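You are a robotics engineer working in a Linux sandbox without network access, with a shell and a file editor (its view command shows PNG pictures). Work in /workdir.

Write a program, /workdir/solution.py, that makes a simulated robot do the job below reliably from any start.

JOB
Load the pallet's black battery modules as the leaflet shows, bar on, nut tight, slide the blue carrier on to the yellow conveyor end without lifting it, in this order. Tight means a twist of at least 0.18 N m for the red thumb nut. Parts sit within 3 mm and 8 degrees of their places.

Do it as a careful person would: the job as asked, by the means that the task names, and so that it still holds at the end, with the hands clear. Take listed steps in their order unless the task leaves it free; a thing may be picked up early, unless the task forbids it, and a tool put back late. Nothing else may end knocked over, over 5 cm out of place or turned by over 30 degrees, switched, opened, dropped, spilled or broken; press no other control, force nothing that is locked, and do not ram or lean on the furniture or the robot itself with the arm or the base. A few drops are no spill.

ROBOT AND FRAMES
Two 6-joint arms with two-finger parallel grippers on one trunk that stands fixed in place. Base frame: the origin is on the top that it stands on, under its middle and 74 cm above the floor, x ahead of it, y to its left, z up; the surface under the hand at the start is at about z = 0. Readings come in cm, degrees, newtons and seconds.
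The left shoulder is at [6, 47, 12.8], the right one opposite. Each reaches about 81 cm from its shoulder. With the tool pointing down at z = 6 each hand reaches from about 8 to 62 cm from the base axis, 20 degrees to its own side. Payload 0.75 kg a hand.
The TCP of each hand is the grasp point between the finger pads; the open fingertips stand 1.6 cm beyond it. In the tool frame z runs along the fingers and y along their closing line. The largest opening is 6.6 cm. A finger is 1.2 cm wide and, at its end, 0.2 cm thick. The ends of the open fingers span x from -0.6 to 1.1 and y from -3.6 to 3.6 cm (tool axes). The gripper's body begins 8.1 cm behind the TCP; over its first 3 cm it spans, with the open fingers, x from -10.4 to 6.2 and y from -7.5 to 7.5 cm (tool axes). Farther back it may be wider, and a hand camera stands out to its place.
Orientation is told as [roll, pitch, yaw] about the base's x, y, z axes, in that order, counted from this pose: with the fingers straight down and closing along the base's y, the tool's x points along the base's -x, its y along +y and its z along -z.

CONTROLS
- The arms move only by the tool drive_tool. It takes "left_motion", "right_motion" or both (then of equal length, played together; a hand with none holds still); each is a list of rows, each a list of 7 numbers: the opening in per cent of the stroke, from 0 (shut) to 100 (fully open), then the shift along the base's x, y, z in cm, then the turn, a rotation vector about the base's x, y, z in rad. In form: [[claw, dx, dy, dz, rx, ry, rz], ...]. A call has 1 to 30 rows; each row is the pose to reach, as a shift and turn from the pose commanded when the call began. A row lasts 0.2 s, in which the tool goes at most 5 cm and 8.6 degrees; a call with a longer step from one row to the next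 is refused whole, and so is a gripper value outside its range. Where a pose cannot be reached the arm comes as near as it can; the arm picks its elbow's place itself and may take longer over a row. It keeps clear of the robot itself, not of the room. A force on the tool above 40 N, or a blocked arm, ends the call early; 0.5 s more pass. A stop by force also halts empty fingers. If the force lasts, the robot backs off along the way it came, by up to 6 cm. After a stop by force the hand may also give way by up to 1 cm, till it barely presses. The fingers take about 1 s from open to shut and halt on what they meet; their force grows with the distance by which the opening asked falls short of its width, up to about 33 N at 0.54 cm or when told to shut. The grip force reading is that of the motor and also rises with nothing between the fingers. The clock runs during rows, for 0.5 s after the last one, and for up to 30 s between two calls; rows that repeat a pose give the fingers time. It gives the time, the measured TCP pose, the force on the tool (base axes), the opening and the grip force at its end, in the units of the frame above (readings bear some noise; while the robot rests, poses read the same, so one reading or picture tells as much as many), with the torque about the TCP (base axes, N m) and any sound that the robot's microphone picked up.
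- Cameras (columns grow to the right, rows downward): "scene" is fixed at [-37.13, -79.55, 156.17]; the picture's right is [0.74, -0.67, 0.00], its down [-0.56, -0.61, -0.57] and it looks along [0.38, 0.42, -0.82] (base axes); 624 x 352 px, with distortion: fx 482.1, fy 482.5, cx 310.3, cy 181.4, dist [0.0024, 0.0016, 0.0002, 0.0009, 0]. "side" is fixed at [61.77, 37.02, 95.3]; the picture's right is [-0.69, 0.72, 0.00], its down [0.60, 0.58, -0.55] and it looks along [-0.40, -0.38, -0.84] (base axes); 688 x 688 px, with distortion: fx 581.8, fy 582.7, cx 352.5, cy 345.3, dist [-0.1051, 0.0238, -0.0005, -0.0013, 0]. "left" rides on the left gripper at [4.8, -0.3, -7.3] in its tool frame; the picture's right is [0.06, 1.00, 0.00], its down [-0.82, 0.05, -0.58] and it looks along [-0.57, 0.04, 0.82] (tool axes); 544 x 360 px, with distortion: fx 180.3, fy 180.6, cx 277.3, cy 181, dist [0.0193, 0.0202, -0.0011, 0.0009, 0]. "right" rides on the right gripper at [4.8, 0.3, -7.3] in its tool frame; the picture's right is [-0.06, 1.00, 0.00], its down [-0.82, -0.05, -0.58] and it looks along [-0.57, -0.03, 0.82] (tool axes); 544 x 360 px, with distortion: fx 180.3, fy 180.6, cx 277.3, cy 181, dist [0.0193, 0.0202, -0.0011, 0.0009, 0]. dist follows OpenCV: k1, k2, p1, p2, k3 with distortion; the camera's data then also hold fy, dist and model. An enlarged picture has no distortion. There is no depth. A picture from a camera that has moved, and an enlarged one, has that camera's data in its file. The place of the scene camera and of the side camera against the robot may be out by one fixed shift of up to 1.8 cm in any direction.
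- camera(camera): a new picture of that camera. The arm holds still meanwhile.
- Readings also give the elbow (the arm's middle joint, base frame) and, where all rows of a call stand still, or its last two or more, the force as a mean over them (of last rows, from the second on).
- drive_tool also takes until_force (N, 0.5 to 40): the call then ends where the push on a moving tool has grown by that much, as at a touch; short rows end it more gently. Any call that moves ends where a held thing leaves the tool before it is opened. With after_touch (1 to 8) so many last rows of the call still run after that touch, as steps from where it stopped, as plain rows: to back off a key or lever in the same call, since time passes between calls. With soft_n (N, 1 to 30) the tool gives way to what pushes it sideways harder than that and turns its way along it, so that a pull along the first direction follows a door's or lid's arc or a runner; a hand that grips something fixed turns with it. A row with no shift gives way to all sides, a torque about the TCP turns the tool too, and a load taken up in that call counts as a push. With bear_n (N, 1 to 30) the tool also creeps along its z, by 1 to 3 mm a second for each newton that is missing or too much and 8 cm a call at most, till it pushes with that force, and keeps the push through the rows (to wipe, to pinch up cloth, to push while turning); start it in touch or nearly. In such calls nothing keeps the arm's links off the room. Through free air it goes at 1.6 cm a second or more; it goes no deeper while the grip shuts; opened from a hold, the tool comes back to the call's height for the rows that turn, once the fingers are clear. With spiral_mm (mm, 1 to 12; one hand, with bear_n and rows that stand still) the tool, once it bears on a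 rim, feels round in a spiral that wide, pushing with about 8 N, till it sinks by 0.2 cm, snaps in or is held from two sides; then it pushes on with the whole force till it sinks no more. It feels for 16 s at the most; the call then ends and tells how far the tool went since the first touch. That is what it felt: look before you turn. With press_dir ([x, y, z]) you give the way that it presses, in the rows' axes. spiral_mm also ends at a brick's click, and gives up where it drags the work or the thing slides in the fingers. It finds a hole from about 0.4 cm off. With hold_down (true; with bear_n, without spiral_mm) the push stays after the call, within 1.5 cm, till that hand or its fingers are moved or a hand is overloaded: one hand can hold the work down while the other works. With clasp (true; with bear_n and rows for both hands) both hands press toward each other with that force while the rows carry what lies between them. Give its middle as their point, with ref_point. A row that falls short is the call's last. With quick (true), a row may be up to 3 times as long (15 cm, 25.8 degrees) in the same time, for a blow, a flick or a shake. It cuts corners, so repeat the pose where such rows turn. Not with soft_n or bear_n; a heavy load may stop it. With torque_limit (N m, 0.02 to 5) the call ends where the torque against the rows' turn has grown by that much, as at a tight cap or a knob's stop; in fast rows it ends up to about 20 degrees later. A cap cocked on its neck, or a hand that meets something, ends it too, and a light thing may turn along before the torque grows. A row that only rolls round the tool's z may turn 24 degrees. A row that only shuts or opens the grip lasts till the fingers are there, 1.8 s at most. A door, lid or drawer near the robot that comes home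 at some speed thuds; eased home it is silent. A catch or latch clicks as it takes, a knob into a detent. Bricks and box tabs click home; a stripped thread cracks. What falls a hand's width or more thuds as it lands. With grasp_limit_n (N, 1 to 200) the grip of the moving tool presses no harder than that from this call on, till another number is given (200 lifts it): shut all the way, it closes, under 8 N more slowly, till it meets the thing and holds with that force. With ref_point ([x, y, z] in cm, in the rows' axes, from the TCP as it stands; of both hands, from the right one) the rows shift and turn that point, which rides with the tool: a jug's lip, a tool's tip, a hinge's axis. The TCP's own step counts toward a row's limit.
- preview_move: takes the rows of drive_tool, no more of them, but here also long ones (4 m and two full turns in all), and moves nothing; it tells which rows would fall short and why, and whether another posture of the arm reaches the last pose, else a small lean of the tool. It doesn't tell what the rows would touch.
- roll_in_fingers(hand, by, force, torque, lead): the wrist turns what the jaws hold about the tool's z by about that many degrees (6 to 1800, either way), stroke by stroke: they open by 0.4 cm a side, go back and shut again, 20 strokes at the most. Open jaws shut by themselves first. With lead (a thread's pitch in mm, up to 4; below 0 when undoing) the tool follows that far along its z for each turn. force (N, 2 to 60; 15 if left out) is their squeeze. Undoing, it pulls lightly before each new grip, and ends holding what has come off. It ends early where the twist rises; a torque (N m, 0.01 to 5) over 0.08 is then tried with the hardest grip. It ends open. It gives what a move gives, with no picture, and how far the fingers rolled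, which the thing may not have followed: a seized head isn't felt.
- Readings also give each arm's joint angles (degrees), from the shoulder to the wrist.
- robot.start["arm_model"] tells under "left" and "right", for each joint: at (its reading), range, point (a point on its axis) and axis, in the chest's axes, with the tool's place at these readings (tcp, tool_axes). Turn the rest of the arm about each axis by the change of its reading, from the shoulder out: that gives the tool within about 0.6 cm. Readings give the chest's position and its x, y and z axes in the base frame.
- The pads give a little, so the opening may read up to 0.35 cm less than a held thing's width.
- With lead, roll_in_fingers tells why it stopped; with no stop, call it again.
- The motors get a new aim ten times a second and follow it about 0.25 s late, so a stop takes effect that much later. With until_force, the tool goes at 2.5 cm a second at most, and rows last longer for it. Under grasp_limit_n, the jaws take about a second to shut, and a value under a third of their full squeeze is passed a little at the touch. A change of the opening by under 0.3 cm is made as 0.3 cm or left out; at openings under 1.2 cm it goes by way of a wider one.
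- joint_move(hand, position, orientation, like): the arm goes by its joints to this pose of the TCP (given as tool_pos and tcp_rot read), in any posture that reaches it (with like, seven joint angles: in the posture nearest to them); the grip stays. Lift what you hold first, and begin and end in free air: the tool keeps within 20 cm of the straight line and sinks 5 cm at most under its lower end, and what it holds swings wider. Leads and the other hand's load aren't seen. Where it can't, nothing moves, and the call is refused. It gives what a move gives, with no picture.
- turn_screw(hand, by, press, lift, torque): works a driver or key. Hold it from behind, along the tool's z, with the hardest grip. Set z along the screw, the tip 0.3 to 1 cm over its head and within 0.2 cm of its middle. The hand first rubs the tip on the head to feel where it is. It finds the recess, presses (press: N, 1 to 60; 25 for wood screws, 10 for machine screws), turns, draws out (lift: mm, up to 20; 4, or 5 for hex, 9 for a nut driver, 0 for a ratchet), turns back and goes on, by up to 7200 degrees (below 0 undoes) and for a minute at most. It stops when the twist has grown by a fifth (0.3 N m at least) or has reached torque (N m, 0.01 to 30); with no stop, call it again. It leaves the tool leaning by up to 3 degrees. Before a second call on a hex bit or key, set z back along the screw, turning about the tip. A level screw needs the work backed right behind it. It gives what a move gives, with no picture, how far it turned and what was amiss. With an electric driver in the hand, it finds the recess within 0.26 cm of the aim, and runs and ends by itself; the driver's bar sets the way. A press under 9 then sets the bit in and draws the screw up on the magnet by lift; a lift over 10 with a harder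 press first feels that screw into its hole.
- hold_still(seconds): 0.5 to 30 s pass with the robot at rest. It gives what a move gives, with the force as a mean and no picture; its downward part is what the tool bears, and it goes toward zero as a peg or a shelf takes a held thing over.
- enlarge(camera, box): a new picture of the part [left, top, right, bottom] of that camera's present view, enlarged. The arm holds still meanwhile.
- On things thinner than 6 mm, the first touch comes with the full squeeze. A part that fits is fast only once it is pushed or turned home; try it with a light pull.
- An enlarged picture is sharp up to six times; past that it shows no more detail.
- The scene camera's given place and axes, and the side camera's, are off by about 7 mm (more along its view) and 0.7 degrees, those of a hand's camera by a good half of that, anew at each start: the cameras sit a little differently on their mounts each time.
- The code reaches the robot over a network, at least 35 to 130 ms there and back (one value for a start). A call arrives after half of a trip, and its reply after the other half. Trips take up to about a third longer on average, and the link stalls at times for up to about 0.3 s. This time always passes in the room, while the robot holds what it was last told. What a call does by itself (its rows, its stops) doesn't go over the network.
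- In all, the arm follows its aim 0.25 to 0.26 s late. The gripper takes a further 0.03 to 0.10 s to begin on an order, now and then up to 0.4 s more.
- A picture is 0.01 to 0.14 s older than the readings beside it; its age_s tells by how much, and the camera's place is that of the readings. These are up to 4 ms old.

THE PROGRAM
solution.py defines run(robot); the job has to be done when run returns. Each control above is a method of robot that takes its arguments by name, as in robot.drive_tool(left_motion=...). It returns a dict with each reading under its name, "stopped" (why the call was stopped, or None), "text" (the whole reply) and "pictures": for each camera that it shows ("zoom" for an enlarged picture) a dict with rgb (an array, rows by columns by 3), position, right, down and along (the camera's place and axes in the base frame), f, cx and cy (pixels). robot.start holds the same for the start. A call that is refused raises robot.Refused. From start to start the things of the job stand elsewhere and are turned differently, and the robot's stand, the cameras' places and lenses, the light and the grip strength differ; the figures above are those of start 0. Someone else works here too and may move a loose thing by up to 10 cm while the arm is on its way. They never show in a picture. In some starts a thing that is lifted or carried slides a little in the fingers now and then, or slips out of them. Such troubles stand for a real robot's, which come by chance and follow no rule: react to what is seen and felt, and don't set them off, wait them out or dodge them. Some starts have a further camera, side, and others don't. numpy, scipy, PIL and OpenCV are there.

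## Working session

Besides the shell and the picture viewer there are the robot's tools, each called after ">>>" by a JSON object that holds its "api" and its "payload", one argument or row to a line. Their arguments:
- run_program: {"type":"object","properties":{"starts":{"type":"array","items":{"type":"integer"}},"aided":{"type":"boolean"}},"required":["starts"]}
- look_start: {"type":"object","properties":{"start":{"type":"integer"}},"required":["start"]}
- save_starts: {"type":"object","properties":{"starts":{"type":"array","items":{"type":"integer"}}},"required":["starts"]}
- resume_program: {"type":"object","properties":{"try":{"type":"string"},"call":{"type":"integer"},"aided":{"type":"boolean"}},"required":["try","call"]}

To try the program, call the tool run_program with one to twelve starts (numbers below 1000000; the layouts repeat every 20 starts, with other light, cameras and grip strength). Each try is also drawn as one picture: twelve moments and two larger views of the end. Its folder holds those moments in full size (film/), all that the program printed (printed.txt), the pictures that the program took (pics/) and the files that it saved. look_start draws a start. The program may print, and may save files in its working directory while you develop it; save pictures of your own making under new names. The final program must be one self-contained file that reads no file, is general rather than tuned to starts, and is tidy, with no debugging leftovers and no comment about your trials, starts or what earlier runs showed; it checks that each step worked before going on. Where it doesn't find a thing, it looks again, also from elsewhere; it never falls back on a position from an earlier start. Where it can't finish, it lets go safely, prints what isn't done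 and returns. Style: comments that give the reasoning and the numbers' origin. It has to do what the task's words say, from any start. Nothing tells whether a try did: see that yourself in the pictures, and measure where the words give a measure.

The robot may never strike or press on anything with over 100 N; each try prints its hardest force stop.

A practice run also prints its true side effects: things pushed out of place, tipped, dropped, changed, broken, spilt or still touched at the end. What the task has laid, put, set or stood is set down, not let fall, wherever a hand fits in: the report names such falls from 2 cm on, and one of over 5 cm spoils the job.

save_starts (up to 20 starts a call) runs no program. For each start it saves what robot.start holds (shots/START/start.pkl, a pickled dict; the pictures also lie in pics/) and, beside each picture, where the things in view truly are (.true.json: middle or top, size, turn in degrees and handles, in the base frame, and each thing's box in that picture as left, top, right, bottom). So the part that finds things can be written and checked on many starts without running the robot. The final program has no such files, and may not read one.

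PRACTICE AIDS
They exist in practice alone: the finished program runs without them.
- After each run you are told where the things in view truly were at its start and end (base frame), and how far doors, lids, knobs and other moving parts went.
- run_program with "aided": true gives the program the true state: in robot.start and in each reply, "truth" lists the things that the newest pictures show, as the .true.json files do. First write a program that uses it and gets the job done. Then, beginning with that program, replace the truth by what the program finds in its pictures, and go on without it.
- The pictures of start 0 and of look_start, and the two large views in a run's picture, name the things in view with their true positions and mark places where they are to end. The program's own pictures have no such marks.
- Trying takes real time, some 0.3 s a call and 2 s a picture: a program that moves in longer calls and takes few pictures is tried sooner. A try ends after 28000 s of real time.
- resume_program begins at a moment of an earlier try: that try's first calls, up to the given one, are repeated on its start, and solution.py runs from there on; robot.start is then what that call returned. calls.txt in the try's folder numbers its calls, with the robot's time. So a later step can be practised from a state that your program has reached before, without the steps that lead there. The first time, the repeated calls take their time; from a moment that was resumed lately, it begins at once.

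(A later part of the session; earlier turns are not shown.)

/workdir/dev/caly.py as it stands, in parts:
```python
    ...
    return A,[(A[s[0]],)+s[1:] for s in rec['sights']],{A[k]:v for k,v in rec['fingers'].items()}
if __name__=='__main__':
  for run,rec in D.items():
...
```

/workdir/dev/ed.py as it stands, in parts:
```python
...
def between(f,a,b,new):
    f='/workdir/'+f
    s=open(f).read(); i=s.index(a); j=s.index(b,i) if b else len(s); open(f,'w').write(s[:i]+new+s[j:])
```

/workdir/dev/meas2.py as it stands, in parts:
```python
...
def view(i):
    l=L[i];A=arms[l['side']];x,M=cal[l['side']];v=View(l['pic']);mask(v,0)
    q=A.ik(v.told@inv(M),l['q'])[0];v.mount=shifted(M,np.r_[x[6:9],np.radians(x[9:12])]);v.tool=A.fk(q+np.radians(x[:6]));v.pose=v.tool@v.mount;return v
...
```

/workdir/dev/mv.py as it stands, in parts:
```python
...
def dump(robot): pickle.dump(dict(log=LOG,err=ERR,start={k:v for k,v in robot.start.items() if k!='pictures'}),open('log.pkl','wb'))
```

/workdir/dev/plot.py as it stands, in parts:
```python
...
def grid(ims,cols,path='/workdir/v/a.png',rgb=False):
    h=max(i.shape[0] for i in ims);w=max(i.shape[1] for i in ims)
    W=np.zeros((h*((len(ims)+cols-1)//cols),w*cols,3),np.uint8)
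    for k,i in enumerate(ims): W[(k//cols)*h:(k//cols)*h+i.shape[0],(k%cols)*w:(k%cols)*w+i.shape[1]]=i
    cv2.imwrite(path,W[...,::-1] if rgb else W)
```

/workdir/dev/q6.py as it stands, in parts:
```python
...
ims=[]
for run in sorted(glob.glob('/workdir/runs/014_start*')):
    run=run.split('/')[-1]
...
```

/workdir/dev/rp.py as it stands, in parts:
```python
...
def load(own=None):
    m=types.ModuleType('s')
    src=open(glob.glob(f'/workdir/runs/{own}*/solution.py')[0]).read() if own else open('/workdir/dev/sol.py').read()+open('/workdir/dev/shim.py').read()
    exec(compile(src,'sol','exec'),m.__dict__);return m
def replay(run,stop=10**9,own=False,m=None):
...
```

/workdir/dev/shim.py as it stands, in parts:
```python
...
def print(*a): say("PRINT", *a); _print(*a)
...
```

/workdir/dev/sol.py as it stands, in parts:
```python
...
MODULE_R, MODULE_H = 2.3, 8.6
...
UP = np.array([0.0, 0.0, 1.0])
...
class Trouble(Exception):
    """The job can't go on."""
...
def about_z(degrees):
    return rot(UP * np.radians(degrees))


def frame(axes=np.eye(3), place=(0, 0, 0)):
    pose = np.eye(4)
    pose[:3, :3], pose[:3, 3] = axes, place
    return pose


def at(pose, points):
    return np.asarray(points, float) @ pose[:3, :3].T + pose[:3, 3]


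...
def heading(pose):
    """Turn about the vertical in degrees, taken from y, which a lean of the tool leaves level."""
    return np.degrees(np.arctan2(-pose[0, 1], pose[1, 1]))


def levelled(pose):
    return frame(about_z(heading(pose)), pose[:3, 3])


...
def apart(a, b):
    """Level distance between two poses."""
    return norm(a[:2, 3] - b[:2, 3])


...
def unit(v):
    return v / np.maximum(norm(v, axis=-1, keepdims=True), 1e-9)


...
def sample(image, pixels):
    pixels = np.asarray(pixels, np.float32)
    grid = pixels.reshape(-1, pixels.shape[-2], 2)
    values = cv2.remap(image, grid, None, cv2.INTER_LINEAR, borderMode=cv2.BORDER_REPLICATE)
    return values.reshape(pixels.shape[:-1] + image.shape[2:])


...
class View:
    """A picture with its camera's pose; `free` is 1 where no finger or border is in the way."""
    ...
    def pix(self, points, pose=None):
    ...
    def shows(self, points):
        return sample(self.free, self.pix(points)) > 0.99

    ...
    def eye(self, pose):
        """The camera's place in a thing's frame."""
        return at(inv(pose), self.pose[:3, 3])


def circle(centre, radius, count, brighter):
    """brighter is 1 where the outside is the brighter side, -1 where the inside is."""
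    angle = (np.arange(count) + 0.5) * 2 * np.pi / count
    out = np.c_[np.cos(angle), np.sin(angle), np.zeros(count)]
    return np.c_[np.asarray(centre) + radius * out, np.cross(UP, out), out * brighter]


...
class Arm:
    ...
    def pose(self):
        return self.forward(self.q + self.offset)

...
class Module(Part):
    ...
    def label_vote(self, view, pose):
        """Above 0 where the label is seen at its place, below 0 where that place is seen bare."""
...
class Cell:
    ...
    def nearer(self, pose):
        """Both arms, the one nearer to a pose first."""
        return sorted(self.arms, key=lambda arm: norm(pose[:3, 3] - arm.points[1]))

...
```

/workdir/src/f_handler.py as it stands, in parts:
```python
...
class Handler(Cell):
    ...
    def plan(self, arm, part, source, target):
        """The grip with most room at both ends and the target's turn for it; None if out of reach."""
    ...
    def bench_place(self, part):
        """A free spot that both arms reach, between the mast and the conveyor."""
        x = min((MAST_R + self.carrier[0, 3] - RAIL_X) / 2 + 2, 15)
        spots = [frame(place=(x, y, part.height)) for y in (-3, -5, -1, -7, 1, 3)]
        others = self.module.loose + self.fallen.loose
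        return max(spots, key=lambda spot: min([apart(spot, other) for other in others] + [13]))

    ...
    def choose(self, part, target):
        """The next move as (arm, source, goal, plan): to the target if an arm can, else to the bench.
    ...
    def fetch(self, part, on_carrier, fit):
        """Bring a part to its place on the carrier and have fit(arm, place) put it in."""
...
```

```bash
cd /workdir; cat dev/shim.py | head -70; cat > dev/lab1.py <<'E'
from rp import *
run=sys.argv[1]
m=load(run)
L=[]
old=m.Module.standing
def standing(s,view,pose):
    r=old(s,view,pose)
    ends=[m.levelled(pose)@m.frame(m.about_z(t)) for t in (0,180)]
    L.append((m.JOB.robot.k if hasattr(m.JOB.robot,'k') else -1,view,r,[(round(m.heading(e)),s.label_vote(view,e)) for e in ends]))
    return r
m.Module.standing=standing
import io,contextlib
with contextlib.redirect_stdout(io.StringIO()): replay(run,stop=int(sys.argv[2]),m=m)
for k,v,r,votes in L: print(k,np.round(r[:3,3],1),round(m.heading(r)),votes)
pickle.dump([(k,v.__dict__,r,votes) for k,v,r,votes in L if abs(r[0,3]-13.8)<1 and abs(r[1,3]-10.4)<1],open('/tmp/L.pkl','wb'))
E
cd dev && time python3 lab1.py 029_start117 143 2>&1 | tail -50
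```

```text
# ======================= DEV SHIM =======================
import pickle, traceback, functools
np.set_printoptions(precision=2, suppress=True, linewidth=200)
LOG, CALLS, TRUTH, VIEWS = [], [], [], []
def say(*a): LOG.append(f"[{len(CALLS):3d}] " + " ".join(str(x) for x in a))
def P(p): return "None" if p is None else f"{p[:3,3]} h{heading(p):.1f} t{tilt(p):.1f}"
def true(name, near):
    c = [t for t in TRUTH if name in t["name"]]
    if not c: return ""
    t = min(c, key=lambda t: norm(np.array(t["centre"]) - near))
    return f"| err {near - np.array(t['centre'])} trueyaw {t['yaw']+90:.0f} tilt {t['tilt']}"
class Rec:
    def __init__(s, robot):
        s.r, s.start, s.Refused = robot, robot.start, robot.Refused
    def __getattr__(s, name):
        def call(**k):
            try: rep = getattr(s.r, name)(**k)
            except s.Refused as e:
                CALLS.append((name, k, str(e))); say("REFUSED", name, e); raise
            CALLS.append((name, k, dict(rep)))
            th = rep.get("truth")
            if th is not None and rep.get("pictures"): TRUTH[:] = th
            if rep.get("stopped"): say("STOPPED", name, rep["stopped"])
            txt = rep.get("text", "")
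            for ln in txt.split("\n"):
                if False and not ln.startswith(("left_", "right_", "chest", "truth", "t:")) or "sound" in ln.lower() or "heard" in ln.lower(): say("   text:", ln[:300])
            return rep
        return call
def wrap(cls, name, fmt):
    if not hasattr(cls, name): return
    f = getattr(cls, name)
    @functools.wraps(f)
    def g(s, *a, **k):
        FITS.clear()
        r = f(s, *a, **k)
        try:
            m = fmt(s, r, *a, **k)
            if m: say(name, m)
        except Exception as e: say(name, "fmt error", repr(e))
        return r
    setattr(cls, name, g)
FITS = []
_track = track
def track(view, expected, cov, edges, *a, **k):
    f = _track(view, expected, cov, edges, *a, **k); FITS.append(f); KEEP and VIEWS.append((len(CALLS), view, f, edges)); return f
def FS(): return " ".join(f"{f.count}/{f.share:.2f}" for f in FITS[:8])
def mv(s, r, *w, **k):
    e = gap(w[-1], s.pose)
    return f"{s.side[0]} t={s.reply['t']:.0f} to {P(w[-1])} err {e[:3]} {np.degrees(norm(e[3:])):.1f}deg F{np.array(s.reply[s.side+'_ft_force'])} w{s.width}"
wrap(Arm, "move", mv)
wrap(Arm, "roll", lambda s, r, d, **k: f"{d:.0f} t={s.reply['t']:.0f} wrist {s.wrist:.0f} F{np.array(s.reply[s.side+'_ft_force'])} T{s.reply[s.side+'_torque'][2]} w{s.width}")
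wrap(Arm, "renew_command", lambda s, r: f"{s.side[0]} unsure {s.unsure} slack {np.degrees(s.slack)}")
wrap(Arm, "grip", lambda s, r, o, **k: f"{s.side[0]} {o:.1f} -> {s.width} f{s.reply[s.side+'_finger_force']}")
wrap(Cell, "sight_carrier", lambda s, r, arm, *a: FS() + " " + (P(arm.pose @ arm.mount @ r[2]) if r else "None"))
wrap(Cell, "sight_fingers", lambda s, r, arm: f"{r[0]:.2f} {gap(np.eye(4), arm.told_mount @ r[1])}")
wrap(Cell, "get_ready", lambda s, r: P(s.carrier) + true("carrier", s.carrier[:3,3] + (0,0,3.3)) + "".join(f"\n   {np.degrees(a.offset)} {gap(a.told_mount, a.mount)[:3]} {np.degrees(gap(a.told_mount, a.mount)[3:])}" for a in s.arms))
wrap(Cell, "see_carrier", lambda s, r, *a, **k: FS() + " " + P(r) + (true("carrier", r[:3,3] + (0,0,3.3)) if r is not None else ""))
NAMES = {"fallen module": "module", "module": "module", "bar": "hold-down bar", "nut": "nut"}
def tr(part, m): return true(NAMES[part.name], at(m, (0, 0, -part.height / 2 * (part.name != "fallen module"))))
wrap(Handler, "note", lambda s, r, part, *a, **k: part.name + " " + FS() + "".join("\n        " + P(m) + tr(part, m) for m in r))
_sh = Handler.see_held
def see_held(s, arm, *a, **k):
    ih = arm.in_hand; FITS.clear()
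    v = _sh(s, arm, *a, **k)
    g = gap(ih, arm.in_hand); p = arm.pose @ arm.in_hand
    say("see_held", arm.held.name, FS(), "None" if ih is arm.in_hand else P(p) + f" inhand {arm.in_hand[:3,3]} d{g[:3]} {np.degrees(g[3:]).round(1)}", tr(arm.held, p))
    return v
Handler.see_held = see_held
<function Rec.__getattr__.<locals>.call at 0x7f70a8960d60> [15.8 23.8 12.7] -4 [(-4, np.int64(0)), (176, np.int64(-3))]
<function Rec.__getattr__.<locals>.call at 0x7f70a8961580> [14.9 17.1 12.5] -26 [(-26, np.int64(0)), (154, np.int64(-7))]
<function Rec.__getattr__.<locals>.call at 0x7f70a8960c20> [23.5 15.7 12.7] -45 [(-45, np.int64(2)), (135, np.int64(0))]
<function Rec.__getattr__.<locals>.call at 0x7f70a8960ae0> [22.4  9.  12.5] -12 [(-12, np.int64(7)), (168, np.int64(0))]
<function Rec.__getattr__.<locals>.call at 0x7f70a8960fe0> [24.9 22.4 12.6] 22 [(22, np.int64(10)), (-158, np.int64(0))]
<function Rec.__getattr__.<locals>.call at 0x7f70a89614e0> [25.9 29.1 12.6] -26 [(-26, np.int64(3)), (154, np.int64(0))]
<function Rec.__getattr__.<locals>.call at 0x7f70a8962520> [14.9 17.1 12.6] -26 [(-26, np.int64(-1)), (154, np.int64(0))]
<function Rec.__getattr__.<locals>.call at 0x7f70a8962480> [13.8 10.3 12.4] 144 [(-36, np.int64(-6)), (144, np.int64(0))]
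<function Rec.__getattr__.<locals>.call at 0x7f70a89623e0> [15.8 23.9 12.6] -4 [(-4, np.int64(4)), (176, np.int64(0))]
<function Rec.__getattr__.<locals>.call at 0x7f70a8962340> [22.4  9.  12.5] -13 [(-13, np.int64(11)), (167, np.int64(0))]
<function Rec.__getattr__.<locals>.call at 0x7f70a89622a0> [23.5 15.8 12.5] -45 [(-45, np.int64(6)), (135, np.int64(0))]
<function Rec.__getattr__.<locals>.call at 0x7f70a89618a0> [25.8 29.  12.8] -26 [(-26, np.int64(1)), (154, np.int64(0))]
<function Rec.__getattr__.<locals>.call at 0x7f70a8961800> [22.4  8.9 12.6] -12 [(-12, np.int64(0)), (168, np.int64(0))]
<function Rec.__getattr__.<locals>.call at 0x7f70a8961760> [24.9 22.4 12.6] 22 [(22, np.int64(6)), (-158, np.int64(0))]
<function Rec.__getattr__.<locals>.call at 0x7f70a8961620> [23.5 15.7 12.5] -45 [(-45, np.int64(0)), (135, np.int64(0))]
<function Rec.__getattr__.<locals>.call at 0x7f70a8962c00> [23.5 15.8 12.7] -45 [(-45, np.int64(1)), (135, np.int64(0))]
<function Rec.__getattr__.<locals>.call at 0x7f70a8962b60> [22.4  9.  12.7] -12 [(-12, np.int64(7)), (168, np.int64(0))]
<function Rec.__getattr__.<locals>.call at 0x7f70a89634c0> [17.4 -9.9  8.6] -2 [(-2, np.int64(9)), (178, np.int64(0))]
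<function Rec.__getattr__.<locals>.call at 0x7f70a8962980> [17.5 -9.8  8.4] -2 [(-2, np.int64(8)), (178, np.int64(0))]
<function Rec.__getattr__.<locals>.call at 0x7f70a89628e0> [13.7 10.3 12.6] 144 [(-36, np.int64(0)), (144, np.int64(0))]
<function Rec.__getattr__.<locals>.call at 0x7f70a8963740> [17.4 -9.8  8.5] -3 [(-3, np.int64(11)), (177, np.int64(0))]
<function Rec.__getattr__.<locals>.call at 0x7f70a8963420> [17.4 -9.8  8.4] -2 [(-2, np.int64(0)), (178, np.int64(-2))]
<function Rec.__getattr__.<locals>.call at 0x7f70a8962de0> [17.5 -9.8  8.5] -2 [(-2, np.int64(7)), (178, np.int64(0))]
<function Rec.__getattr__.<locals>.call at 0x7f70a8963d80> [15.7 23.8 12.6] -4 [(-4, np.int64(5)), (176, np.int64(0))]
<function Rec.__getattr__.<locals>.call at 0x7f70a8963ce0> [13.8 10.4 12.4] 144 [(-36, np.int64(-8)), (144, np.int64(0))]
<function Rec.__getattr__.<locals>.call at 0x7f70a8963c40> [14.8 17.2 12.6] -26 [(-26, np.int64(3)), (154, np.int64(0))]
<function Rec.__getattr__.<locals>.call at 0x7f70a8963ba0> [23.6 15.9 12.4] -45 [(-45, np.int64(6)), (135, np.int64(0))]
<function Rec.__getattr__.<locals>.call at 0x7f70a31cc4a0> [17.4 -9.8  8.7] -2 [(-2, np.int64(6)), (178, np.int64(0))]
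<function Rec.__getattr__.<locals>.call at 0x7f70a31cc040> [23.6 15.7 12.8] -44 [(-44, np.int64(9)), (136, np.int64(0))]
<function Rec.__getattr__.<locals>.call at 0x7f70a31cc720> [24.9 22.3 12.8] 23 [(23, np.int64(10)), (-157, np.int64(0))]
<function Rec.__getattr__.<locals>.call at 0x7f70a31cd9e0> [14.7 -3.4  8.7] -1 [(-1, np.int64(0)), (179, np.int64(0))]
<function Rec.__getattr__.<locals>.call at 0x7f70a31cca40> [13.8 10.5 12.6] 144 [(-36, np.int64(2)), (144, np.int64(0))]
<function Rec.__getattr__.<locals>.call at 0x7f70a31ce980> [14.6 -3.3  8.7] 179 [(-1, np.int64(-6)), (179, np.int64(0))]
Traceback (most recent call last):
  File "/workdir/dev/lab1.py", line 15, in <module>
    pickle.dump([(k,v.__dict__,r,votes) for k,v,r,votes in L if abs(r[0,3]-13.8)<1 and abs(r[1,3]-10.4)<1],open('/tmp/L.pkl','wb'))
    ~~~~~~~~~~~^^^^^^^^^^^^^^^^^^^^^^^^^^^^^^^^^^^^^^^^^^^^^^^^^^^^^^^^^^^^^^^^^^^^^^^^^^^^^^^^^^^^^^^^^^^^^^^^^^^^^^^^^^^^^^^^^^^^
AttributeError: Can't get local object 'Rec.__getattr__.<locals>.call'
real	0m25.824s
user	0m23.285s
sys	0m1.330s
```

```bash
cd /workdir/dev; cat > lab1.py <<'E'
from rp import *
import io,contextlib
def collect(run,stop=10**9):
    m=load(run);L=[]
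    old=m.Module.standing
    def standing(s,view,pose):
        r=old(s,view,pose)
        ends=[m.levelled(pose)@m.frame(m.about_z(t)) for t in (0,180)]
        L.append((len(m.CALLS),view,r,[(round(m.heading(e)),int(s.label_vote(view,e))) for e in ends]))
        return r
    m.Module.standing=standing
    with contextlib.redirect_stdout(io.StringIO()): replay(run,stop=stop,m=m)
    return m,L
def crop(m,v,r,size=300):
    p=v.pix(m.at(r,m.circle(m.UP*-3,4.5,12,1)[:,:3]));c=p.mean(0);h=np.ptp(p,axis=0).max()/2
    M=np.array([[size/2/h,0,size/2-c[0]*size/2/h],[0,size/2/h,size/2-c[1]*size/2/h]])
    im=cv2.warpAffine((255*(v.rgb/255)**.7).astype(np.uint8),M,(size,size),flags=cv2.INTER_CUBIC)
    angles=np.radians(np.arange(-40,41,8));out=np.c_[-np.cos(angles),np.sin(angles),0*angles]
    P=m.at(r,2.3*out[:,None]-m.UP*np.array([1.8,3.9,4.4,4.9])[:,None]).reshape(-1,3)
    for q in v.pix(P)@M[:,:2].T+M[:,2]: cv2.circle(im,(int(q[0]),int(q[1])),1,(255,0,0),-1)
    return im
if __name__=='__main__':
    m,L=collect(sys.argv[1],int(sys.argv[2]))
    ims=[]
    for k,v,r,votes in L:
        if abs(r[0,3]-14.3)<1.5 and r[1,3]>5 and r[1,3]<18:
            if abs(m.heading(r))>90: r=r@m.frame(m.about_z(180))
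            im=crop(m,v,r);cv2.putText(im,f"{k} {votes}",(3,15),0,.5,(255,255,0),1);ims.append(im)
    grid(ims,4,rgb=True)
E
python3 lab1.py 029_start117 143
```

```text
(no output)
```

View /workdir/v/a.png

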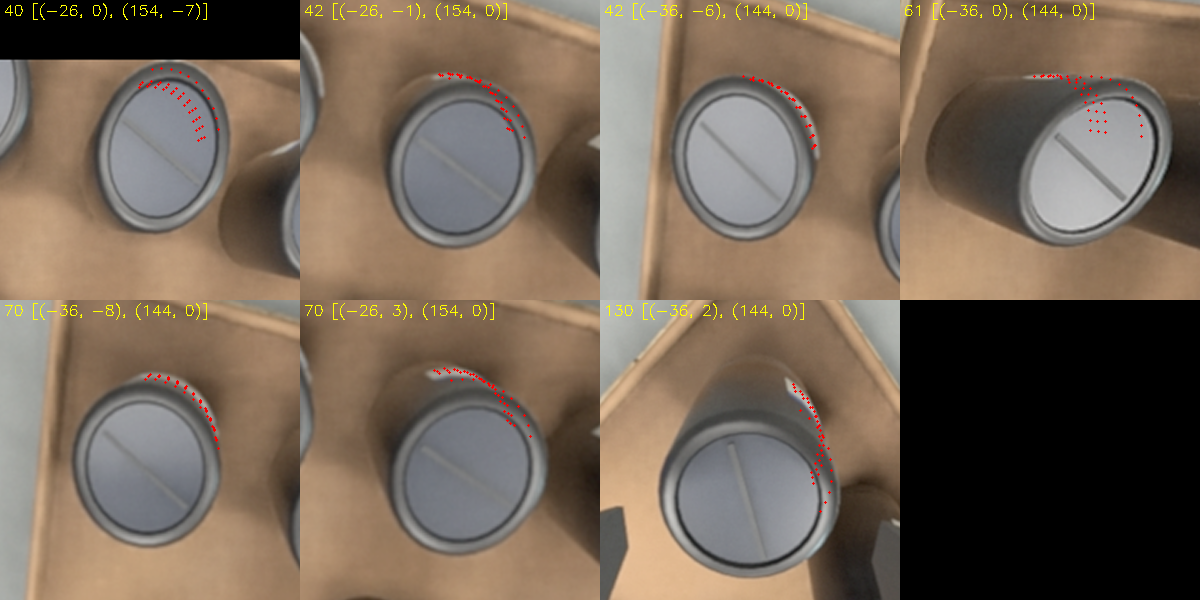

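```bash
cd /workdir/dev; nproc; free -g | head -2; cat > lab2.py <<'E'
from lab1 import *
import os
from multiprocessing import Pool
def one(run):
    cv2.setNumThreads(1)
    try: m,L=collect(run)
    except Exception as e: return run,repr(e)
    out=[]
    for k,v,r,votes in L:
        # crop to keep it small
        out.append((k,dict(pose=v.pose,grey=v.grey.astype(np.float16),rgb=v.rgb.astype(np.uint8),focus=v.focus,centre=v.centre,dist=v.dist,free=v.free.astype(np.uint8)),r,votes))
    views={}
    res=[]
    for k,v,r,votes in out: views.setdefault(k,v);res.append((k,r,votes))
    pickle.dump((views,res),open(f'/tmp/lab_{run}.pkl','wb'))
    return run,len(res)
if __name__=='__main__':
    runs=[r for r in sorted(os.listdir('/workdir/runs')) if r[:3] in('024','028','029')]
    with Pool(int(sys.argv[1])) as p:
        for x in p.imap_unordered(one,runs): print(x,flush=True)
E
time timeout 570 python3 lab2.py $(nproc)
```

```text
2
               total        used        free      shared  buff/cache   available
Mem:               3           0           3           0           0           3
('024_start100', 35)
('024_start101', 36)
('024_start103', 25)
('024_start102', 48)
('024_start104', 31)
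('028_start106', 40)
('024_start105', 32)
real	9m30.033s
user	0m0.252s
sys	0m0.054s
```

```bash
cd /workdir/dev; pkill -f lab2.py; ls -la /tmp/lab_*; sed -i "s/if r\[:3\] in('024','028','029')\]/if r[:3] in('024','028','029') and not os.path.exists(f'\/tmp\/lab_{r}.pkl')][::-1]/; s/with Pool(int(sys.argv\[1\])) as p/with Pool(int(sys.argv[1]),maxtasksperchild=1) as p/" lab2.py; OMP_NUM_THREADS=1 OPENBLAS_NUM_THREADS=1 nohup python3 lab2.py 2 > /tmp/lab2.out 2>&1 &
sleep 240; cat /tmp/lab2.out; free -m
```

```text
-rw-r--r-- 1 agent agent 19879529 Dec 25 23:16 /tmp/lab_024_start100.pkl
-rw-r--r-- 1 agent agent 22217703 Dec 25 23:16 /tmp/lab_024_start101.pkl
-rw-r--r-- 1 agent agent 31571886 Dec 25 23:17 /tmp/lab_024_start102.pkl
-rw-r--r-- 1 agent agent 14032744 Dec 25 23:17 /tmp/lab_024_start103.pkl
-rw-r--r-- 1 agent agent 19878818 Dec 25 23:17 /tmp/lab_024_start104.pkl
-rw-r--r-- 1 agent agent 18709992 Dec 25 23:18 /tmp/lab_024_start105.pkl
-rw-r--r-- 1 agent agent 19880468 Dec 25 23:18 /tmp/lab_028_start106.pkl
('029_start116', 33)
('029_start117', 48)
('029_start115', 37)
('029_start114', 39)
('029_start108', 30)
('029_start113', 35)
('029_start106', 24)
('028_start112', 34)
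('028_start111', 29)
('028_start110', 28)
('028_start109', 26)
('028_start108', 31)
('028_start107', 32)
               total        used        free      shared  buff/cache   available
Mem:            3984         369        3517          13         321        3614
Swap:              0           0           0
```

```bash
cd /workdir/dev; cat > lab3.py <<'E'
from rp import *
import os
m=load()
from numpy.linalg import norm
def views():
    for f in sorted(glob.glob('/tmp/lab_0*.pkl')):
        V,R=pickle.load(open(f,'rb'))
        for k,r,votes in R:
            v=m.View.__new__(m.View);v.__dict__.update(V[k]);v.grey=v.grey.astype(np.float32);v.free=v.free.astype(np.float32)
            yield f[9:-4],k,v,r,votes
def rays(view,pose):
    angles=np.radians(np.arange(-40,41,8));out=np.c_[-np.cos(angles),np.sin(angles),0*angles]
    sight=view.eye(pose)-2.3*out
    facing=(m.unit(sight*[1,1,0])*out).sum(axis=1)
    points=m.at(pose,2.3*out[:,None]-m.UP*np.array([1.8,3.9,4.4,4.9])[:,None])
    pix=view.pix(points);grey=m.sample(view.grey,pix)
    ratio=np.median(grey[:,1:],axis=1)/grey[:,0]
    steep=norm(sight[:,:2],axis=1)*4.4/(sight[:,2]+4.4)
    # how far out from the wall's plane the eye is
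    inc=(sight*out).sum(axis=1)/(sight[:,2]+4.4)
    return np.c_[facing,ratio,steep,inc,norm(pix[:,0]-pix[:,2],axis=1),view.shows(points).all(axis=1)]
if __name__=='__main__':
    D=[]
    for run,k,v,r,votes in views():
        h=m.heading(r)
        flip=abs(h)>90
        if run=='029_start117' and r[2,3]<10 and flip: flip=False
        if abs(h)>60: print(run,k,np.round(r[:3,3],1),round(h),votes)
        t=r@m.frame(m.about_z(180*flip))
        D.append((run,k,t,rays(v,t),rays(v,t@m.frame(m.about_z(180)))))
    pickle.dump(D,open('/tmp/D.pkl','wb'))
    for name,i in(('label',3),('bare',4)):
        A=np.vstack([d[i] for d in D]);A=A[(A[:,0]>0.3)&(A[:,5]>0)]
        print(name,len(A))
        for lo,hi in zip([0,.05,.1,.15,.2,.25,.3,.4,.6],[.05,.1,.15,.2,.25,.3,.4,.6,9]):
            B=A[(A[:,3]>lo)&(A[:,3]<=hi)]
            st=B[B[:,2]<1.8]
            if len(B): print(f"  inc {lo}-{hi}: n {len(B)} bright {np.mean(B[:,1]>1.6):.2f} | steep n {len(st)} bright {np.mean(st[:,1]>1.6) if len(st) else -1:.2f} pix {np.median(B[:,4]):.1f}")
        for lo,hi in zip([0,2,4,6,8,10,15,20],[2,4,6,8,10,15,20,999]):
            B=A[(A[:,4]>lo)&(A[:,4]<=hi)]
            st=B[B[:,2]<1.8]
            if len(B): print(f"  pix {lo}-{hi}: n {len(B)} bright {np.mean(B[:,1]>1.6):.2f} | steep n {len(st)} bright {np.mean(st[:,1]>1.6) if len(st) else -1:.2f}")
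E
python3 lab3.py
```

```text
024_start102 94 [14.  -1.9  8.5] -159 [(21, -8), (-159, 0)]
024_start103 40 [29.8 38.3 12.5] 162 [(-18, -3), (162, 0)]
028_start112 40 [28.7 20.9 12.6] 171 [(-9, -7), (171, 0)]
029_start117 42 [13.8 10.3 12.4] 144 [(-36, -6), (144, 0)]
029_start117 61 [13.7 10.3 12.6] 144 [(-36, 0), (144, 0)]
029_start117 70 [13.8 10.4 12.4] 144 [(-36, -8), (144, 0)]
029_start117 130 [13.8 10.5 12.6] 144 [(-36, 2), (144, 0)]
029_start117 142 [14.6 -3.3  8.7] 179 [(-1, -6), (179, 0)]
029_start117 157 [14.6 -3.3  8.7] 179 [(-1, -6), (179, 0)]
029_start117 201 [14.6 -3.3  8.6] -180 [(0, -6), (-180, 0)]
029_start117 229 [14.6 -3.3  8.6] 180 [(0, -5), (180, 0)]
label 3470
  inc 0-0.05: n 107 bright 0.34 | steep n 107 bright 0.34 pix 3.4
  inc 0.05-0.1: n 554 bright 0.97 | steep n 554 bright 0.97 pix 11.5
  inc 0.1-0.15: n 971 bright 1.00 | steep n 952 bright 1.00 pix 11.3
  inc 0.15-0.2: n 711 bright 1.00 | steep n 659 bright 1.00 pix 12.5
  inc 0.2-0.25: n 381 bright 1.00 | steep n 325 bright 1.00 pix 12.1
  inc 0.25-0.3: n 307 bright 1.00 | steep n 263 bright 1.00 pix 11.5
  inc 0.3-0.4: n 351 bright 1.00 | steep n 268 bright 1.00 pix 12.1
  inc 0.4-0.6: n 88 bright 1.00 | steep n 4 bright 1.00 pix 13.2
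  pix 0-2: n 13 bright 0.00 | steep n 13 bright 0.00
  pix 2-4: n 154 bright 0.70 | steep n 154 bright 0.70
  pix 4-6: n 172 bright 0.87 | steep n 172 bright 0.87
  pix 6-8: n 295 bright 0.98 | steep n 295 bright 0.98
  pix 8-10: n 296 bright 0.99 | steep n 296 bright 0.99
  pix 10-15: n 1896 bright 1.00 | steep n 1710 bright 1.00
  pix 15-20: n 303 bright 1.00 | steep n 237 bright 1.00
  pix 20-999: n 341 bright 1.00 | steep n 255 bright 1.00
bare 328
  inc 0-0.05: n 29 bright 0.00 | steep n 29 bright 0.00 pix 4.0
  inc 0.05-0.1: n 98 bright 0.00 | steep n 98 bright 0.00 pix 4.3
  inc 0.1-0.15: n 65 bright 0.00 | steep n 58 bright 0.00 pix 12.0
  inc 0.15-0.2: n 48 bright 0.00 | steep n 27 bright 0.00 pix 15.2
  inc 0.2-0.25: n 24 bright 0.00 | steep n 8 bright 0.00 pix 16.7
  inc 0.25-0.3: n 20 bright 0.05 | steep n 7 bright 0.14 pix 16.6
  inc 0.3-0.4: n 41 bright 0.05 | steep n 29 bright 0.07 pix 24.3
  inc 0.4-0.6: n 3 bright 0.67 | steep n 0 bright -1.00 pix 35.6
  pix 0-2: n 6 bright 0.00 | steep n 6 bright 0.00
  pix 2-4: n 48 bright 0.00 | steep n 48 bright 0.00
  pix 4-6: n 49 bright 0.00 | steep n 49 bright 0.00
  pix 6-8: n 15 bright 0.00 | steep n 15 bright 0.00
  pix 8-10: n 22 bright 0.00 | steep n 22 bright 0.00
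  pix 10-15: n 64 bright 0.00 | steep n 53 bright 0.00
  pix 15-20: n 56 bright 0.04 | steep n 22 bright 0.09
  pix 20-999: n 68 bright 0.04 | steep n 41 bright 0.02
```

```bash
cd /workdir/dev; cat > lab4.py <<'E'
import pickle,numpy as np,collections
D=pickle.load(open('/tmp/D.pkl','rb'))
def vote(A,t=0.08):
    ok=(A[:,0]>0.3)&(A[:,5]>0)&(A[:,3]>t)
    return int(np.where(A[:,1]>1.6,1,-1*(A[:,2]<1.8))[ok].sum())
for t in (0,0.06,0.08,0.1):
    C=collections.Counter(vote(d[3],t)-vote(d[4],t) for d in D);print(t,sorted(C.items()))
for d in D:
    if vote(d[3])-vote(d[4])<0 or (d[4][(d[4][:,0]>.3)&(d[4][:,5]>0),1]>1.6).any(): print(d[0],d[1],np.round(d[2][:3,3],1),vote(d[3]),vote(d[4]),np.round(d[4][:,1],1))
E
python3 lab4.py
```

```text
0 [(-8, 2), (-7, 1), (-6, 1), (-3, 1), (-2, 4), (-1, 8), (0, 46), (1, 35), (2, 44), (3, 50), (4, 66), (5, 66), (6, 111), (7, 96), (8, 38), (9, 17), (10, 31), (11, 56)]
0.06 [(-2, 1), (0, 73), (1, 35), (2, 43), (3, 54), (4, 57), (5, 75), (6, 107), (7, 89), (8, 40), (9, 16), (10, 29), (11, 54)]
0.08 [(-2, 1), (0, 100), (1, 39), (2, 41), (3, 45), (4, 69), (5, 93), (6, 85), (7, 71), (8, 32), (9, 26), (10, 24), (11, 47)]
0.1 [(-2, 1), (0, 132), (1, 43), (2, 39), (3, 49), (4, 84), (5, 88), (6, 75), (7, 49), (8, 27), (9, 22), (10, 23), (11, 41)]
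024_start104 103 [19.6 15.2 12.8] 0 -3 [1.4 1.4 1.4 1.6 1.3 1.2 1.4 1.2 1.  1.  1.3]
024_start105 99 [17.3 13.4 12.8] 0 2 [0.2 0.3 0.7 1.  1.1 1.  1.5 2.2 4.4 5.8 6.1]
028_start106 54 [36.3 33.2 12.7] 0 -1 [0.8 0.8 0.8 0.8 0.8 0.8 0.9 1.  1.  3.5 7.3]
```

```bash
cd /workdir; cat dev/ed.py build.sh; cat > /tmp/e1.py <<'E'
import sys;sys.path.insert(0,'/workdir/dev')
from ed import *
between('src/d_parts.py','''        sight = view.eye(pose) - MODULE_R * out
''','''

class Fallen''','''        sight = view.eye(pose) - MODULE_R * out
        slope = sight[:, :2] / (sight[:, 2:] + 4.4)     # the label is 4.4 cm below the top
        # Seen along the wall, within 4 degrees, the label shrinks to a sliver that tells nothing.
        facing = (slope * out[:, :2]).sum(axis=1) > np.maximum(0.3 * norm(slope, axis=1), 0.07)
        depths = np.array([1.8, 3.9, 4.4, 4.9])         # bare wall, then three times the label
        points = at(pose, MODULE_R * out[:, None] - UP * depths[:, None])
        grey = sample(view.grey, view.pix(points))
        bright = np.median(grey[:, 1:], axis=1) > 1.6 * grey[:, 0]
        # Only from steeply above is it sure that no neighbour, 1.8 cm away, hides the label.
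        steep = 4.4 * norm(slope, axis=1) < 1.8
        return np.where(bright, 1, -1 * steep)[facing & view.shows(points).all(axis=1)].sum()
''')
E
python3 /tmp/e1.py; grep -n "def label_vote" -A24 src/d_parts.py; sed -n 120,262p src/b_vision.py
```

```text
def sub(f,a,b,c=1):
    f='/workdir/'+f
    s=open(f).read(); assert s.count(a)>=1,(f,a); open(f,'w').write(s.replace(a,b) if c==0 else s.replace(a,b,c))
def between(f,a,b,new):
    f='/workdir/'+f
    s=open(f).read(); i=s.index(a); j=s.index(b,i) if b else len(s); open(f,'w').write(s[:i]+new+s[j:])
#!/bin/bash
# build.sh [shim]  -> solution.py
cd /workdir
cat src/[a-z]_*.py > dev/sol.py
if [ -n "$1" ]; then cat dev/sol.py "$@" > solution.py; else cp dev/sol.py solution.py; fi
python3 -m py_compile solution.py
107:    def label_vote(self, view, pose):
108-        """Above 0 where the label is seen at its place, below 0 where that place is seen bare."""
109-        angles = np.radians(np.arange(-40, 41, 8))
110-        out = np.c_[-np.cos(angles), np.sin(angles), 0 * angles]
111-        sight = view.eye(pose) - MODULE_R * out
112-        slope = sight[:, :2] / (sight[:, 2:] + 4.4)     # the label is 4.4 cm below the top
113-        # Seen along the wall, within 4 degrees, the label shrinks to a sliver that tells nothing.
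114-        facing = (slope * out[:, :2]).sum(axis=1) > np.maximum(0.3 * norm(slope, axis=1), 0.07)
115-        depths = np.array([1.8, 3.9, 4.4, 4.9])         # bare wall, then three times the label
116-        points = at(pose, MODULE_R * out[:, None] - UP * depths[:, None])
117-        grey = sample(view.grey, view.pix(points))
118-        bright = np.median(grey[:, 1:], axis=1) > 1.6 * grey[:, 0]
119-        # Only from steeply above is it sure that no neighbour, 1.8 cm away, hides the label.
120-        steep = 4.4 * norm(slope, axis=1) < 1.8
121-        return np.where(bright, 1, -1 * steep)[facing & view.shows(points).all(axis=1)].sum()
122-
123-
124-class Fallen(Part):
125-    """A module that lies on its side. Its frame: at its middle, z up, y along it toward the lid."""
126-    name = "fallen module"
127-    width, height, radius, weight = 2 * MODULE_R, MODULE_R, MODULE_H / 2, 2.8
128-    tops = (MODULE_R, TRAY_TOP - MODULE_H + MODULE_R)
129-    turns, sure = range(-90, 90, 6), 0.6    # its label and its shadow blur some of the outline
130-    STANDING = spread(0.5, 0.5, 0.5, 5)
131-    R, HALF = MODULE_R - 0.04, MODULE_H / 2 - 0.15      # as it shows, with its rounded edges
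        self.pose, self.share, self.count, self.weight = pose, share, count, weight


def track(view, expected, cov, edges, start=None, widths=(6, 4, 3, 2, 2, 1.5), images=None):
    """Pull a pose on to the picture's edges, in narrowing bands; cov keeps it near `expected`."""
    pose = expected if start is None else start
    prior = inv(cov)
    for width in widths:
        seen = edges[view.shows(at(pose, edges[:, :3]))] if len(edges) else edges
        if len(seen) < 8:
            return Fit(pose)
        points = seen[:, :3]
        pixels = view.pix(at(pose, points))
        normals = unit(view.pix(at(pose, points + 0.01 * seen[:, 3:6])) - pixels)[:, ::-1] * [1, -1]
        bright = view.pix(at(pose, points + 0.01 * seen[:, 6:9])) - pixels
        normals *= np.sign((bright * normals).sum(1))[:, None]
        offset, strength = seek(images or [view.grey], pixels, normals, width)
        trust = np.clip((strength - 1.5) / 4, 0, 1)         # grain makes slopes of 1 to 2 levels
        jac = np.array([((view.pix(at(shifted(pose, step), points)) - pixels) * normals).sum(1)
                        for step in np.eye(6) * 1e-3]).T * 1e3
        step = np.zeros(6)
        for _ in range(4):
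            miss = (offset - jac @ step) / (0.25 * width)
            weights = trust / (1 + miss ** 2) ** 2 / (0.5 * width) ** 2
            weight = jac.T @ (jac * weights[:, None])
            pull = jac.T @ (weights * offset) - prior @ gap(expected, pose)
            step = np.linalg.solve(weight + prior, pull)
        pose = shifted(pose, step)
    good = (trust > 0.3) & (abs(offset - jac @ step) < 0.6 * width)
    return Fit(pose, good.mean(), int(good.sum()), weight)


def scan(view, pose, edges, reach, per_cm, turns=(0,), scales=(1,), top=3, images=None):
    """Best places for a flat thing within `reach` of a pose, as starts for track().

    The picture is rectified to the thing's plane, and the edges' directions are matched at every
    place in it. A scale other than 1 stands for a thing that is nearer to the camera or farther.
    """
    height = np.median(edges[:, 2])
    radius = norm(edges[:, :2], axis=1).max()
    rim = int(radius * max(scales) * per_cm) + 3
    half = int(reach * per_cm)
    pixels = view.flat(pose @ frame(place=UP * height), (rim + half) / per_cm, per_cm)
    flats = [cv2.GaussianBlur(sample(image, pixels), (0, 0), 0.7) for image in images or [view.grey]]
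    free = sample(view.free, pixels)
    gx, gy = (np.array([cv2.Sobel(flat, -1, dx, 1 - dx) / 8 for flat in flats]) for dx in (1, 0))
    size = np.hypot(gx, gy) + 1.5
    answers = []
    for angle in np.arange(16) * np.pi / 8:
        agree = np.maximum(((gx * np.cos(angle) + gy * np.sin(angle)) / size).max(axis=0), 0) ** 4 * free
        agree = cv2.dilate(agree.astype(np.float32), np.ones((3, 3), np.uint8))
        # An edge in plain sight that isn't there counts against a place; a hidden one doesn't.
        answers.append(cv2.GaussianBlur(agree - 0.15 * free, (0, 0), 0.8))
    found = []
    for turn in turns:
        sides = edges[:, 6:9] @ about_z(turn).T
        bins = np.rint(np.arctan2(sides[:, 1], sides[:, 0]) * 8 / np.pi).astype(int) % 16
        for scale in scales:
            cells = np.rint(edges[:, :3] @ about_z(turn).T * scale * per_cm).astype(int) + rim
            score = sum(answers[b][y:y + 2 * half + 1, x:x + 2 * half + 1]
                        for (x, y, _), b in zip(cells, bins)) / len(edges)
            peaks = (score == cv2.dilate(score, np.ones((9, 9), np.uint8))) & (score > 0.02)
            found += [(score[y, x], (x - half) / per_cm, (y - half) / per_cm, turn, scale)
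                      for y, x in zip(*np.nonzero(peaks))]
    places, starts = [], []
    for _, x, y, turn, scale in sorted(found, reverse=True):
        if all(np.hypot(x - a, y - b) > min(0.8, radius / 2) for a, b in places):
            start = pose @ frame(about_z(turn), (x, y, 0))
            start[:3, 3] += (at(start, UP * height) - view.pose[:3, 3]) * (1 / scale - 1)
            places.append((x, y))
            starts.append(start)
            if len(starts) == top:
                break
    return starts


def best_of(fits):
    """Edges that are missed count against a fit: a row of pockets also fits one pocket further on."""
    return max(fits, key=lambda fit: fit.count * (2 - 1 / max(fit.share, 0.5)), default=Fit(np.eye(4)))


def blobs(view, middle, reach, test):
    """Patches of a colour on a level plane, the largest first, as (area, outline points)."""
    per_cm = 4
    pixels = view.flat(frame(place=middle), reach, per_cm)
    mask = test(*np.moveaxis(sample(view.rgb, pixels), -1, 0)) & (sample(view.free, pixels) > 0.99)
    mask = cv2.morphologyEx(mask.astype(np.uint8), cv2.MORPH_OPEN, np.ones((3, 3), np.uint8))
    outlines = cv2.findContours(mask, cv2.RETR_EXTERNAL, cv2.CHAIN_APPROX_NONE)[0]
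    patches = [(cv2.contourArea(o) / per_cm ** 2, o[:, 0] / per_cm - reach + np.asarray(middle)[:2])
               for o in outlines]
    return sorted(patches, key=lambda patch: -patch[0])


def long_axis_pose(outline, height):
    """Pose of the smallest rectangle round an outline, its long side along y."""
    (x, y), (a, b), angle = cv2.minAreaRect(outline.astype(np.float32))
    yaw = (angle + (90 if a > b else 0) + 90) % 180 - 90
    return frame(about_z(yaw), (x, y, height))


def is_blue(r, g, b):
    return (b > 1.45 * r) & (b > 1.25 * g) & (b > 35)


def is_red(r, g, b):
    return (r > 1.7 * g) & (r > 1.5 * b) & (r > 60)


def is_yellow(r, g, b):
    return (r > 1.35 * b) & (g > 1.35 * b) & (g > 0.75 * r) & (g > 60)


def is_brown(r, g, b):
    return (r > 1.12 * g) & (r > 1.35 * b) & (g > b) & (r > 35)


def pallet_edge(view, near):
    """Pillars (x, y, radius, top) along the outline of the pallet and its tray, where they show."""
    pillars = []
    for area, outline in blobs(view, (*near[:2, 3], TRAY_RIM), 16, lambda r, g, b: r > 1.25 * b):
        hull = cv2.convexHull(outline.astype(np.float32))[:, 0] if area > 10 else np.zeros((0, 2))
        for a, b in zip(hull, np.roll(hull, 1, axis=0)):
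            pillars += [(x, y, 0.2, TRAY_RIM) for x, y in np.linspace(a, b, int(2 * norm(b - a)) + 1)]
    return pillars


def rim_edges(count):
    return np.vstack([circle((x, y, 0), radius, count, brighter) for x, y in POCKETS
                      for radius, brighter in ((RIM_IN, 1), (RIM_OUT, -1))])


def finger_edges(width):
    """Outline of both fingertips, which are darker than nearly anything behind them."""
    edges = []
    for side in (-1, 1):
        back, front = (np.array([x, side * width / 2, TIP_Z]) for x in TIP_X)
        outer = front + (0, side * 0.25, 0)
        edges += [line(back, front, 10, (0, -side, 0)),
                  line(back, back + 2 * np.array([-0.355, side * 0.1, -1]), 16, (0, -side, 0)),
                  line(outer, outer + 1.2 * np.array([0.215, side * 0.41, -1]), 16, (1, 0, 0.5))]
    return np.vstack(edges)
```

```bash
cd /workdir; cat > /tmp/e2.py <<'E'
import sys;sys.path.insert(0,'/workdir/dev')
from ed import *
between('src/f_handler.py','''    def choose(self''','''    def fetch(''','''    def choose(self, part, target):
        """The next move as (arm, source, goal, plan): to the target if an arm can, else to the bench.

        One that stands on the bench goes first, so that the bench is free again. A wrist can't turn
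        a module by a half turn at once, so the last resort is to turn it half way on the bench.
        """
        near, far = self.nearer(target)
        bench = self.bench_place(part)
        for source in sorted(part.loose, key=lambda pose: (pose[2, 3] > part.height + 2,
                                                           apart(pose, target))):
            half_way = bench @ frame(about_z(heading(source) / 2))
            for arm, goal in [(near, target), (far, target), (far, bench), (near, bench),
                              (far, half_way), (near, half_way)]:
                if plan := self.plan(arm, part, source, goal):
                    return arm, source, goal, plan
        raise Trouble(f"a {part.name} stands where no hand can take it")

''')
E
python3 /tmp/e2.py; ./build.sh dev/shim.py; awk 'length>100 {print FILENAME":"FNR": "$0}' src/*.py
```

```text
src/a_base.py:28: STUD_R, STUD_FLAT = 0.4, 0.3        # radii of the M8 stud and of its flat end, inside a 45 degree chamfer
src/a_base.py:31: STOP_T, STOP_Z = 1.45, 6.8          # the yellow stop: from its back to a carrier that touches it; height
src/a_base.py:51: SQUEEZE = 0.9                       # asked this far under a thing's width, the grip is at its hardest
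src/b_vision.py:73:     return np.c_[a + part * (b - a), np.tile(unit(b - a), (count, 1)), np.tile(brighter, (count, 1))]
src/b_vision.py:163:     flats = [cv2.GaussianBlur(sample(image, pixels), (0, 0), 0.7) for image in images or [view.grey]]
src/b_vision.py:169:         agree = np.maximum(((gx * np.cos(angle) + gy * np.sin(angle)) / size).max(axis=0), 0) ** 4 * free
src/b_vision.py:197:     """Edges that are missed count against a fit: a row of pockets also fits one pocket further on."""
src/b_vision.py:198:     return max(fits, key=lambda fit: fit.count * (2 - 1 / max(fit.share, 0.5)), default=Fit(np.eye(4)))
src/b_vision.py:242:             pillars += [(x, y, 0.2, TRAY_RIM) for x, y in np.linspace(a, b, int(2 * norm(b - a)) + 1)]
src/c_arm.py:8:                      for x in np.linspace(TIP_X[0] - 0.2 * h, TIP_X[1] + (0.22 if h < 6 else 0.33) * h, 4)
src/c_arm.py:33:     # Gravity bends the shoulder and the elbow by this much for each cm of lever, and for each N held.
src/c_arm.py:51:         self.unsure = True                      # whether the command is ill known: at first, after a stop
src/c_arm.py:52:         self.held, self.in_hand = None, None    # the part in the fingers, and its pose in the tool frame
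src/c_arm.py:89:         """A quick test. The headings allowed lie under 180 degrees apart, so turns go the right way round."""
src/c_arm.py:147:         stopped = self.reply["stopped"] or next((key for key in self.reply if "out of reach" in key), None)
src/c_arm.py:149:         if stopped:     # the command is now where the tool was, and the tool has sunk a little since
src/c_arm.py:154:         """Go through commanded joint angles, in rows within a row's limits of 5 cm and 8.6 degrees."""
src/c_arm.py:232:             if norm(miss[:2]) < within and abs(miss[2]) < 0.12 + 2 * within and turn < 0.5 + 4 * within:
src/d_parts.py:29:                 if fit.share > self.sure and fit.count > self.least * len(edges) and self.check(view, fit.pose):
src/d_parts.py:57:                     yield 0.06 * lean + extra, frame(axes, -UP * depth - axes @ (self.pad, 0, TIP_Z))
src/d_parts.py:64:     sure = 0.83                             # a foot, or a lid taken at the wrong height, gets up to 0.8
src/d_parts.py:80:         edges[:, :3] += edges[:, 6:9] * np.clip(slant * (LIP_Z - LID_Z) - (LIP_R - LID_R), 0, 0.3)[:, None]
src/d_parts.py:158:         """A shadow is no darker than its surroundings; and only the brown tray lies above the bench."""
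src/d_parts.py:163:         return (1.3 * inside < outside).mean() > 0.65 and in_tray == (pose[2, 3] > np.mean(self.tops))
src/d_parts.py:200:     widest = 480                            # only its far end tells whether it has swung in the fingers
src/e_cell.py:20:         return (self.carrier if carrier is None else carrier) @ frame(place=(*POCKETS[pocket], SEAT_Z))
src/e_cell.py:33:             (*top[:2, 3], radius, top[2, 3]) for top, radius, _ in self.cylinders() if apart(top, but) > 1.5])
src/e_cell.py:42:         """Straight up to the height, across, and straight down to the goal, as far as the reach allows."""
src/e_cell.py:103:                 if area > least and any(norm(pose[:2, 3] - a.points[1, :2]) < 62 for a in self.arms):
src/e_cell.py:116:         fit = best_of(track(view, start, spread(2, 2, 5, 5), rim_edges(40), widths=(6, 5, 4, 3, 3, 2, 2, 1.5))
src/e_cell.py:166:         """The carrier's pose as this view has it, or None. It may have rolled along the conveyor."""
src/e_cell.py:180:         """Correct the carrier's place by the end of its stud; False if that isn't near its place."""
src/e_cell.py:187:             fit = track(view, start, spread(0.1, 0.03, 0.1, 0.1), flat, widths=(4, 3, 3), images=images)
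src/e_cell.py:199:         rings = np.vstack([circle((*POCKETS[pocket], height), radius, 32, side) for pocket in pockets])
src/e_cell.py:204:             fit = best_of(track(view, start, spread(0.5, 0.3, 0.3, 1), rings, widths=(4, 3, 2, 2), images=images)
src/f_handler.py:23:                 if borne and all(norm(np.cross(sight, other[:3, 3] - eye)) > MODULE_R for other in seen + taken):
src/f_handler.py:26:             part.loose = seen + [old for old in part.loose if all(apart(old, new) > 4 for new in seen)]
src/f_handler.py:52:             self.note(part, self.look_down(self.nearer(middle)[0], middle, min(reach, 15)), middle, reach)
src/f_handler.py:58:             self.look_for(part, place, [(0, 0), (-5, 0), (5, 0)] if part is self.module else [(0, 0)])
src/f_handler.py:67:         """Look round the place where a part went missing: it may have been moved, or have fallen."""
src/f_handler.py:84:         """A fallen module's pose with y toward its lid, from a look at each end; None if in doubt."""
src/f_handler.py:88:             warmth.append(self.fallen.brass(self.look_down(self.nearer(beyond)[0], beyond, 21), end))
src/f_handler.py:145:         """The grip with most room at both ends and the target's turn for it; None if out of reach."""
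src/f_handler.py:151:                 highs = [raised(end, height - pose[2, 3]) for end, pose in zip(ends, (source, turned))]
src/f_handler.py:155:                     strain = max(max(map(arm.stretch, highs)) - 58, 0)      # leave reach for corrections
src/f_handler.py:157:                         options.append((cost + 3 * max(0.9 - room, 0) + 0.002 * twist + 0.4 * strain,
src/f_handler.py:172:         """Look at a part from just above, and grasp it; False if it stands otherwise than planned."""
src/f_handler.py:176:         view = arm.look(at(source, circle(UP * 0, 8 if part is self.module else 4, 12, 1)[:, :3]), margin=0)
src/f_handler.py:189:         if norm(gap(source, found)[3:]) > np.radians(8) or self.room(part, tool, self.pillars(found)) < 0.1:
src/f_handler.py:244:         self.set_down(arm, frame(turn, self.bench_place(part)[:3, 3]) if part is self.module else part.source)
src/f_handler.py:256:         """The next move as (arm, source, goal, plan): to the target if an arm can, else to the bench.
src/g_job.py:5:     TWIST = 0.26            # N m: well over the 0.18 asked for, and under the 0.33 at which the pads slip
src/g_job.py:21:             arm.settle(arm.holding(raised(seat, POCKET_DEPTH + 0.6)), at(arm.in_hand, -UP * MODULE_H), 0.12)
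src/g_job.py:32:         """Strike a module off as loaded unless this view, or one from elsewhere, shows it seated."""
src/g_job.py:57:         """Hold the part so far beside and ahead of the stud that it is seen; gives the place, corrected."""
src/g_job.py:106:             seen = self.nut.spot(view, levelled(nut), 1.6, self.nut.STANDING, scales=(0.92, 1, 1.08))
src/g_job.py:113:         """Turn the seated nut on in small steps; gives the greatest twist beyond the joint's friction."""
src/g_job.py:171:                     return middle @ frame(place=(0, back.mean() + STOP_T + PLATE[1], RIM_Z - STOP_Z))
```

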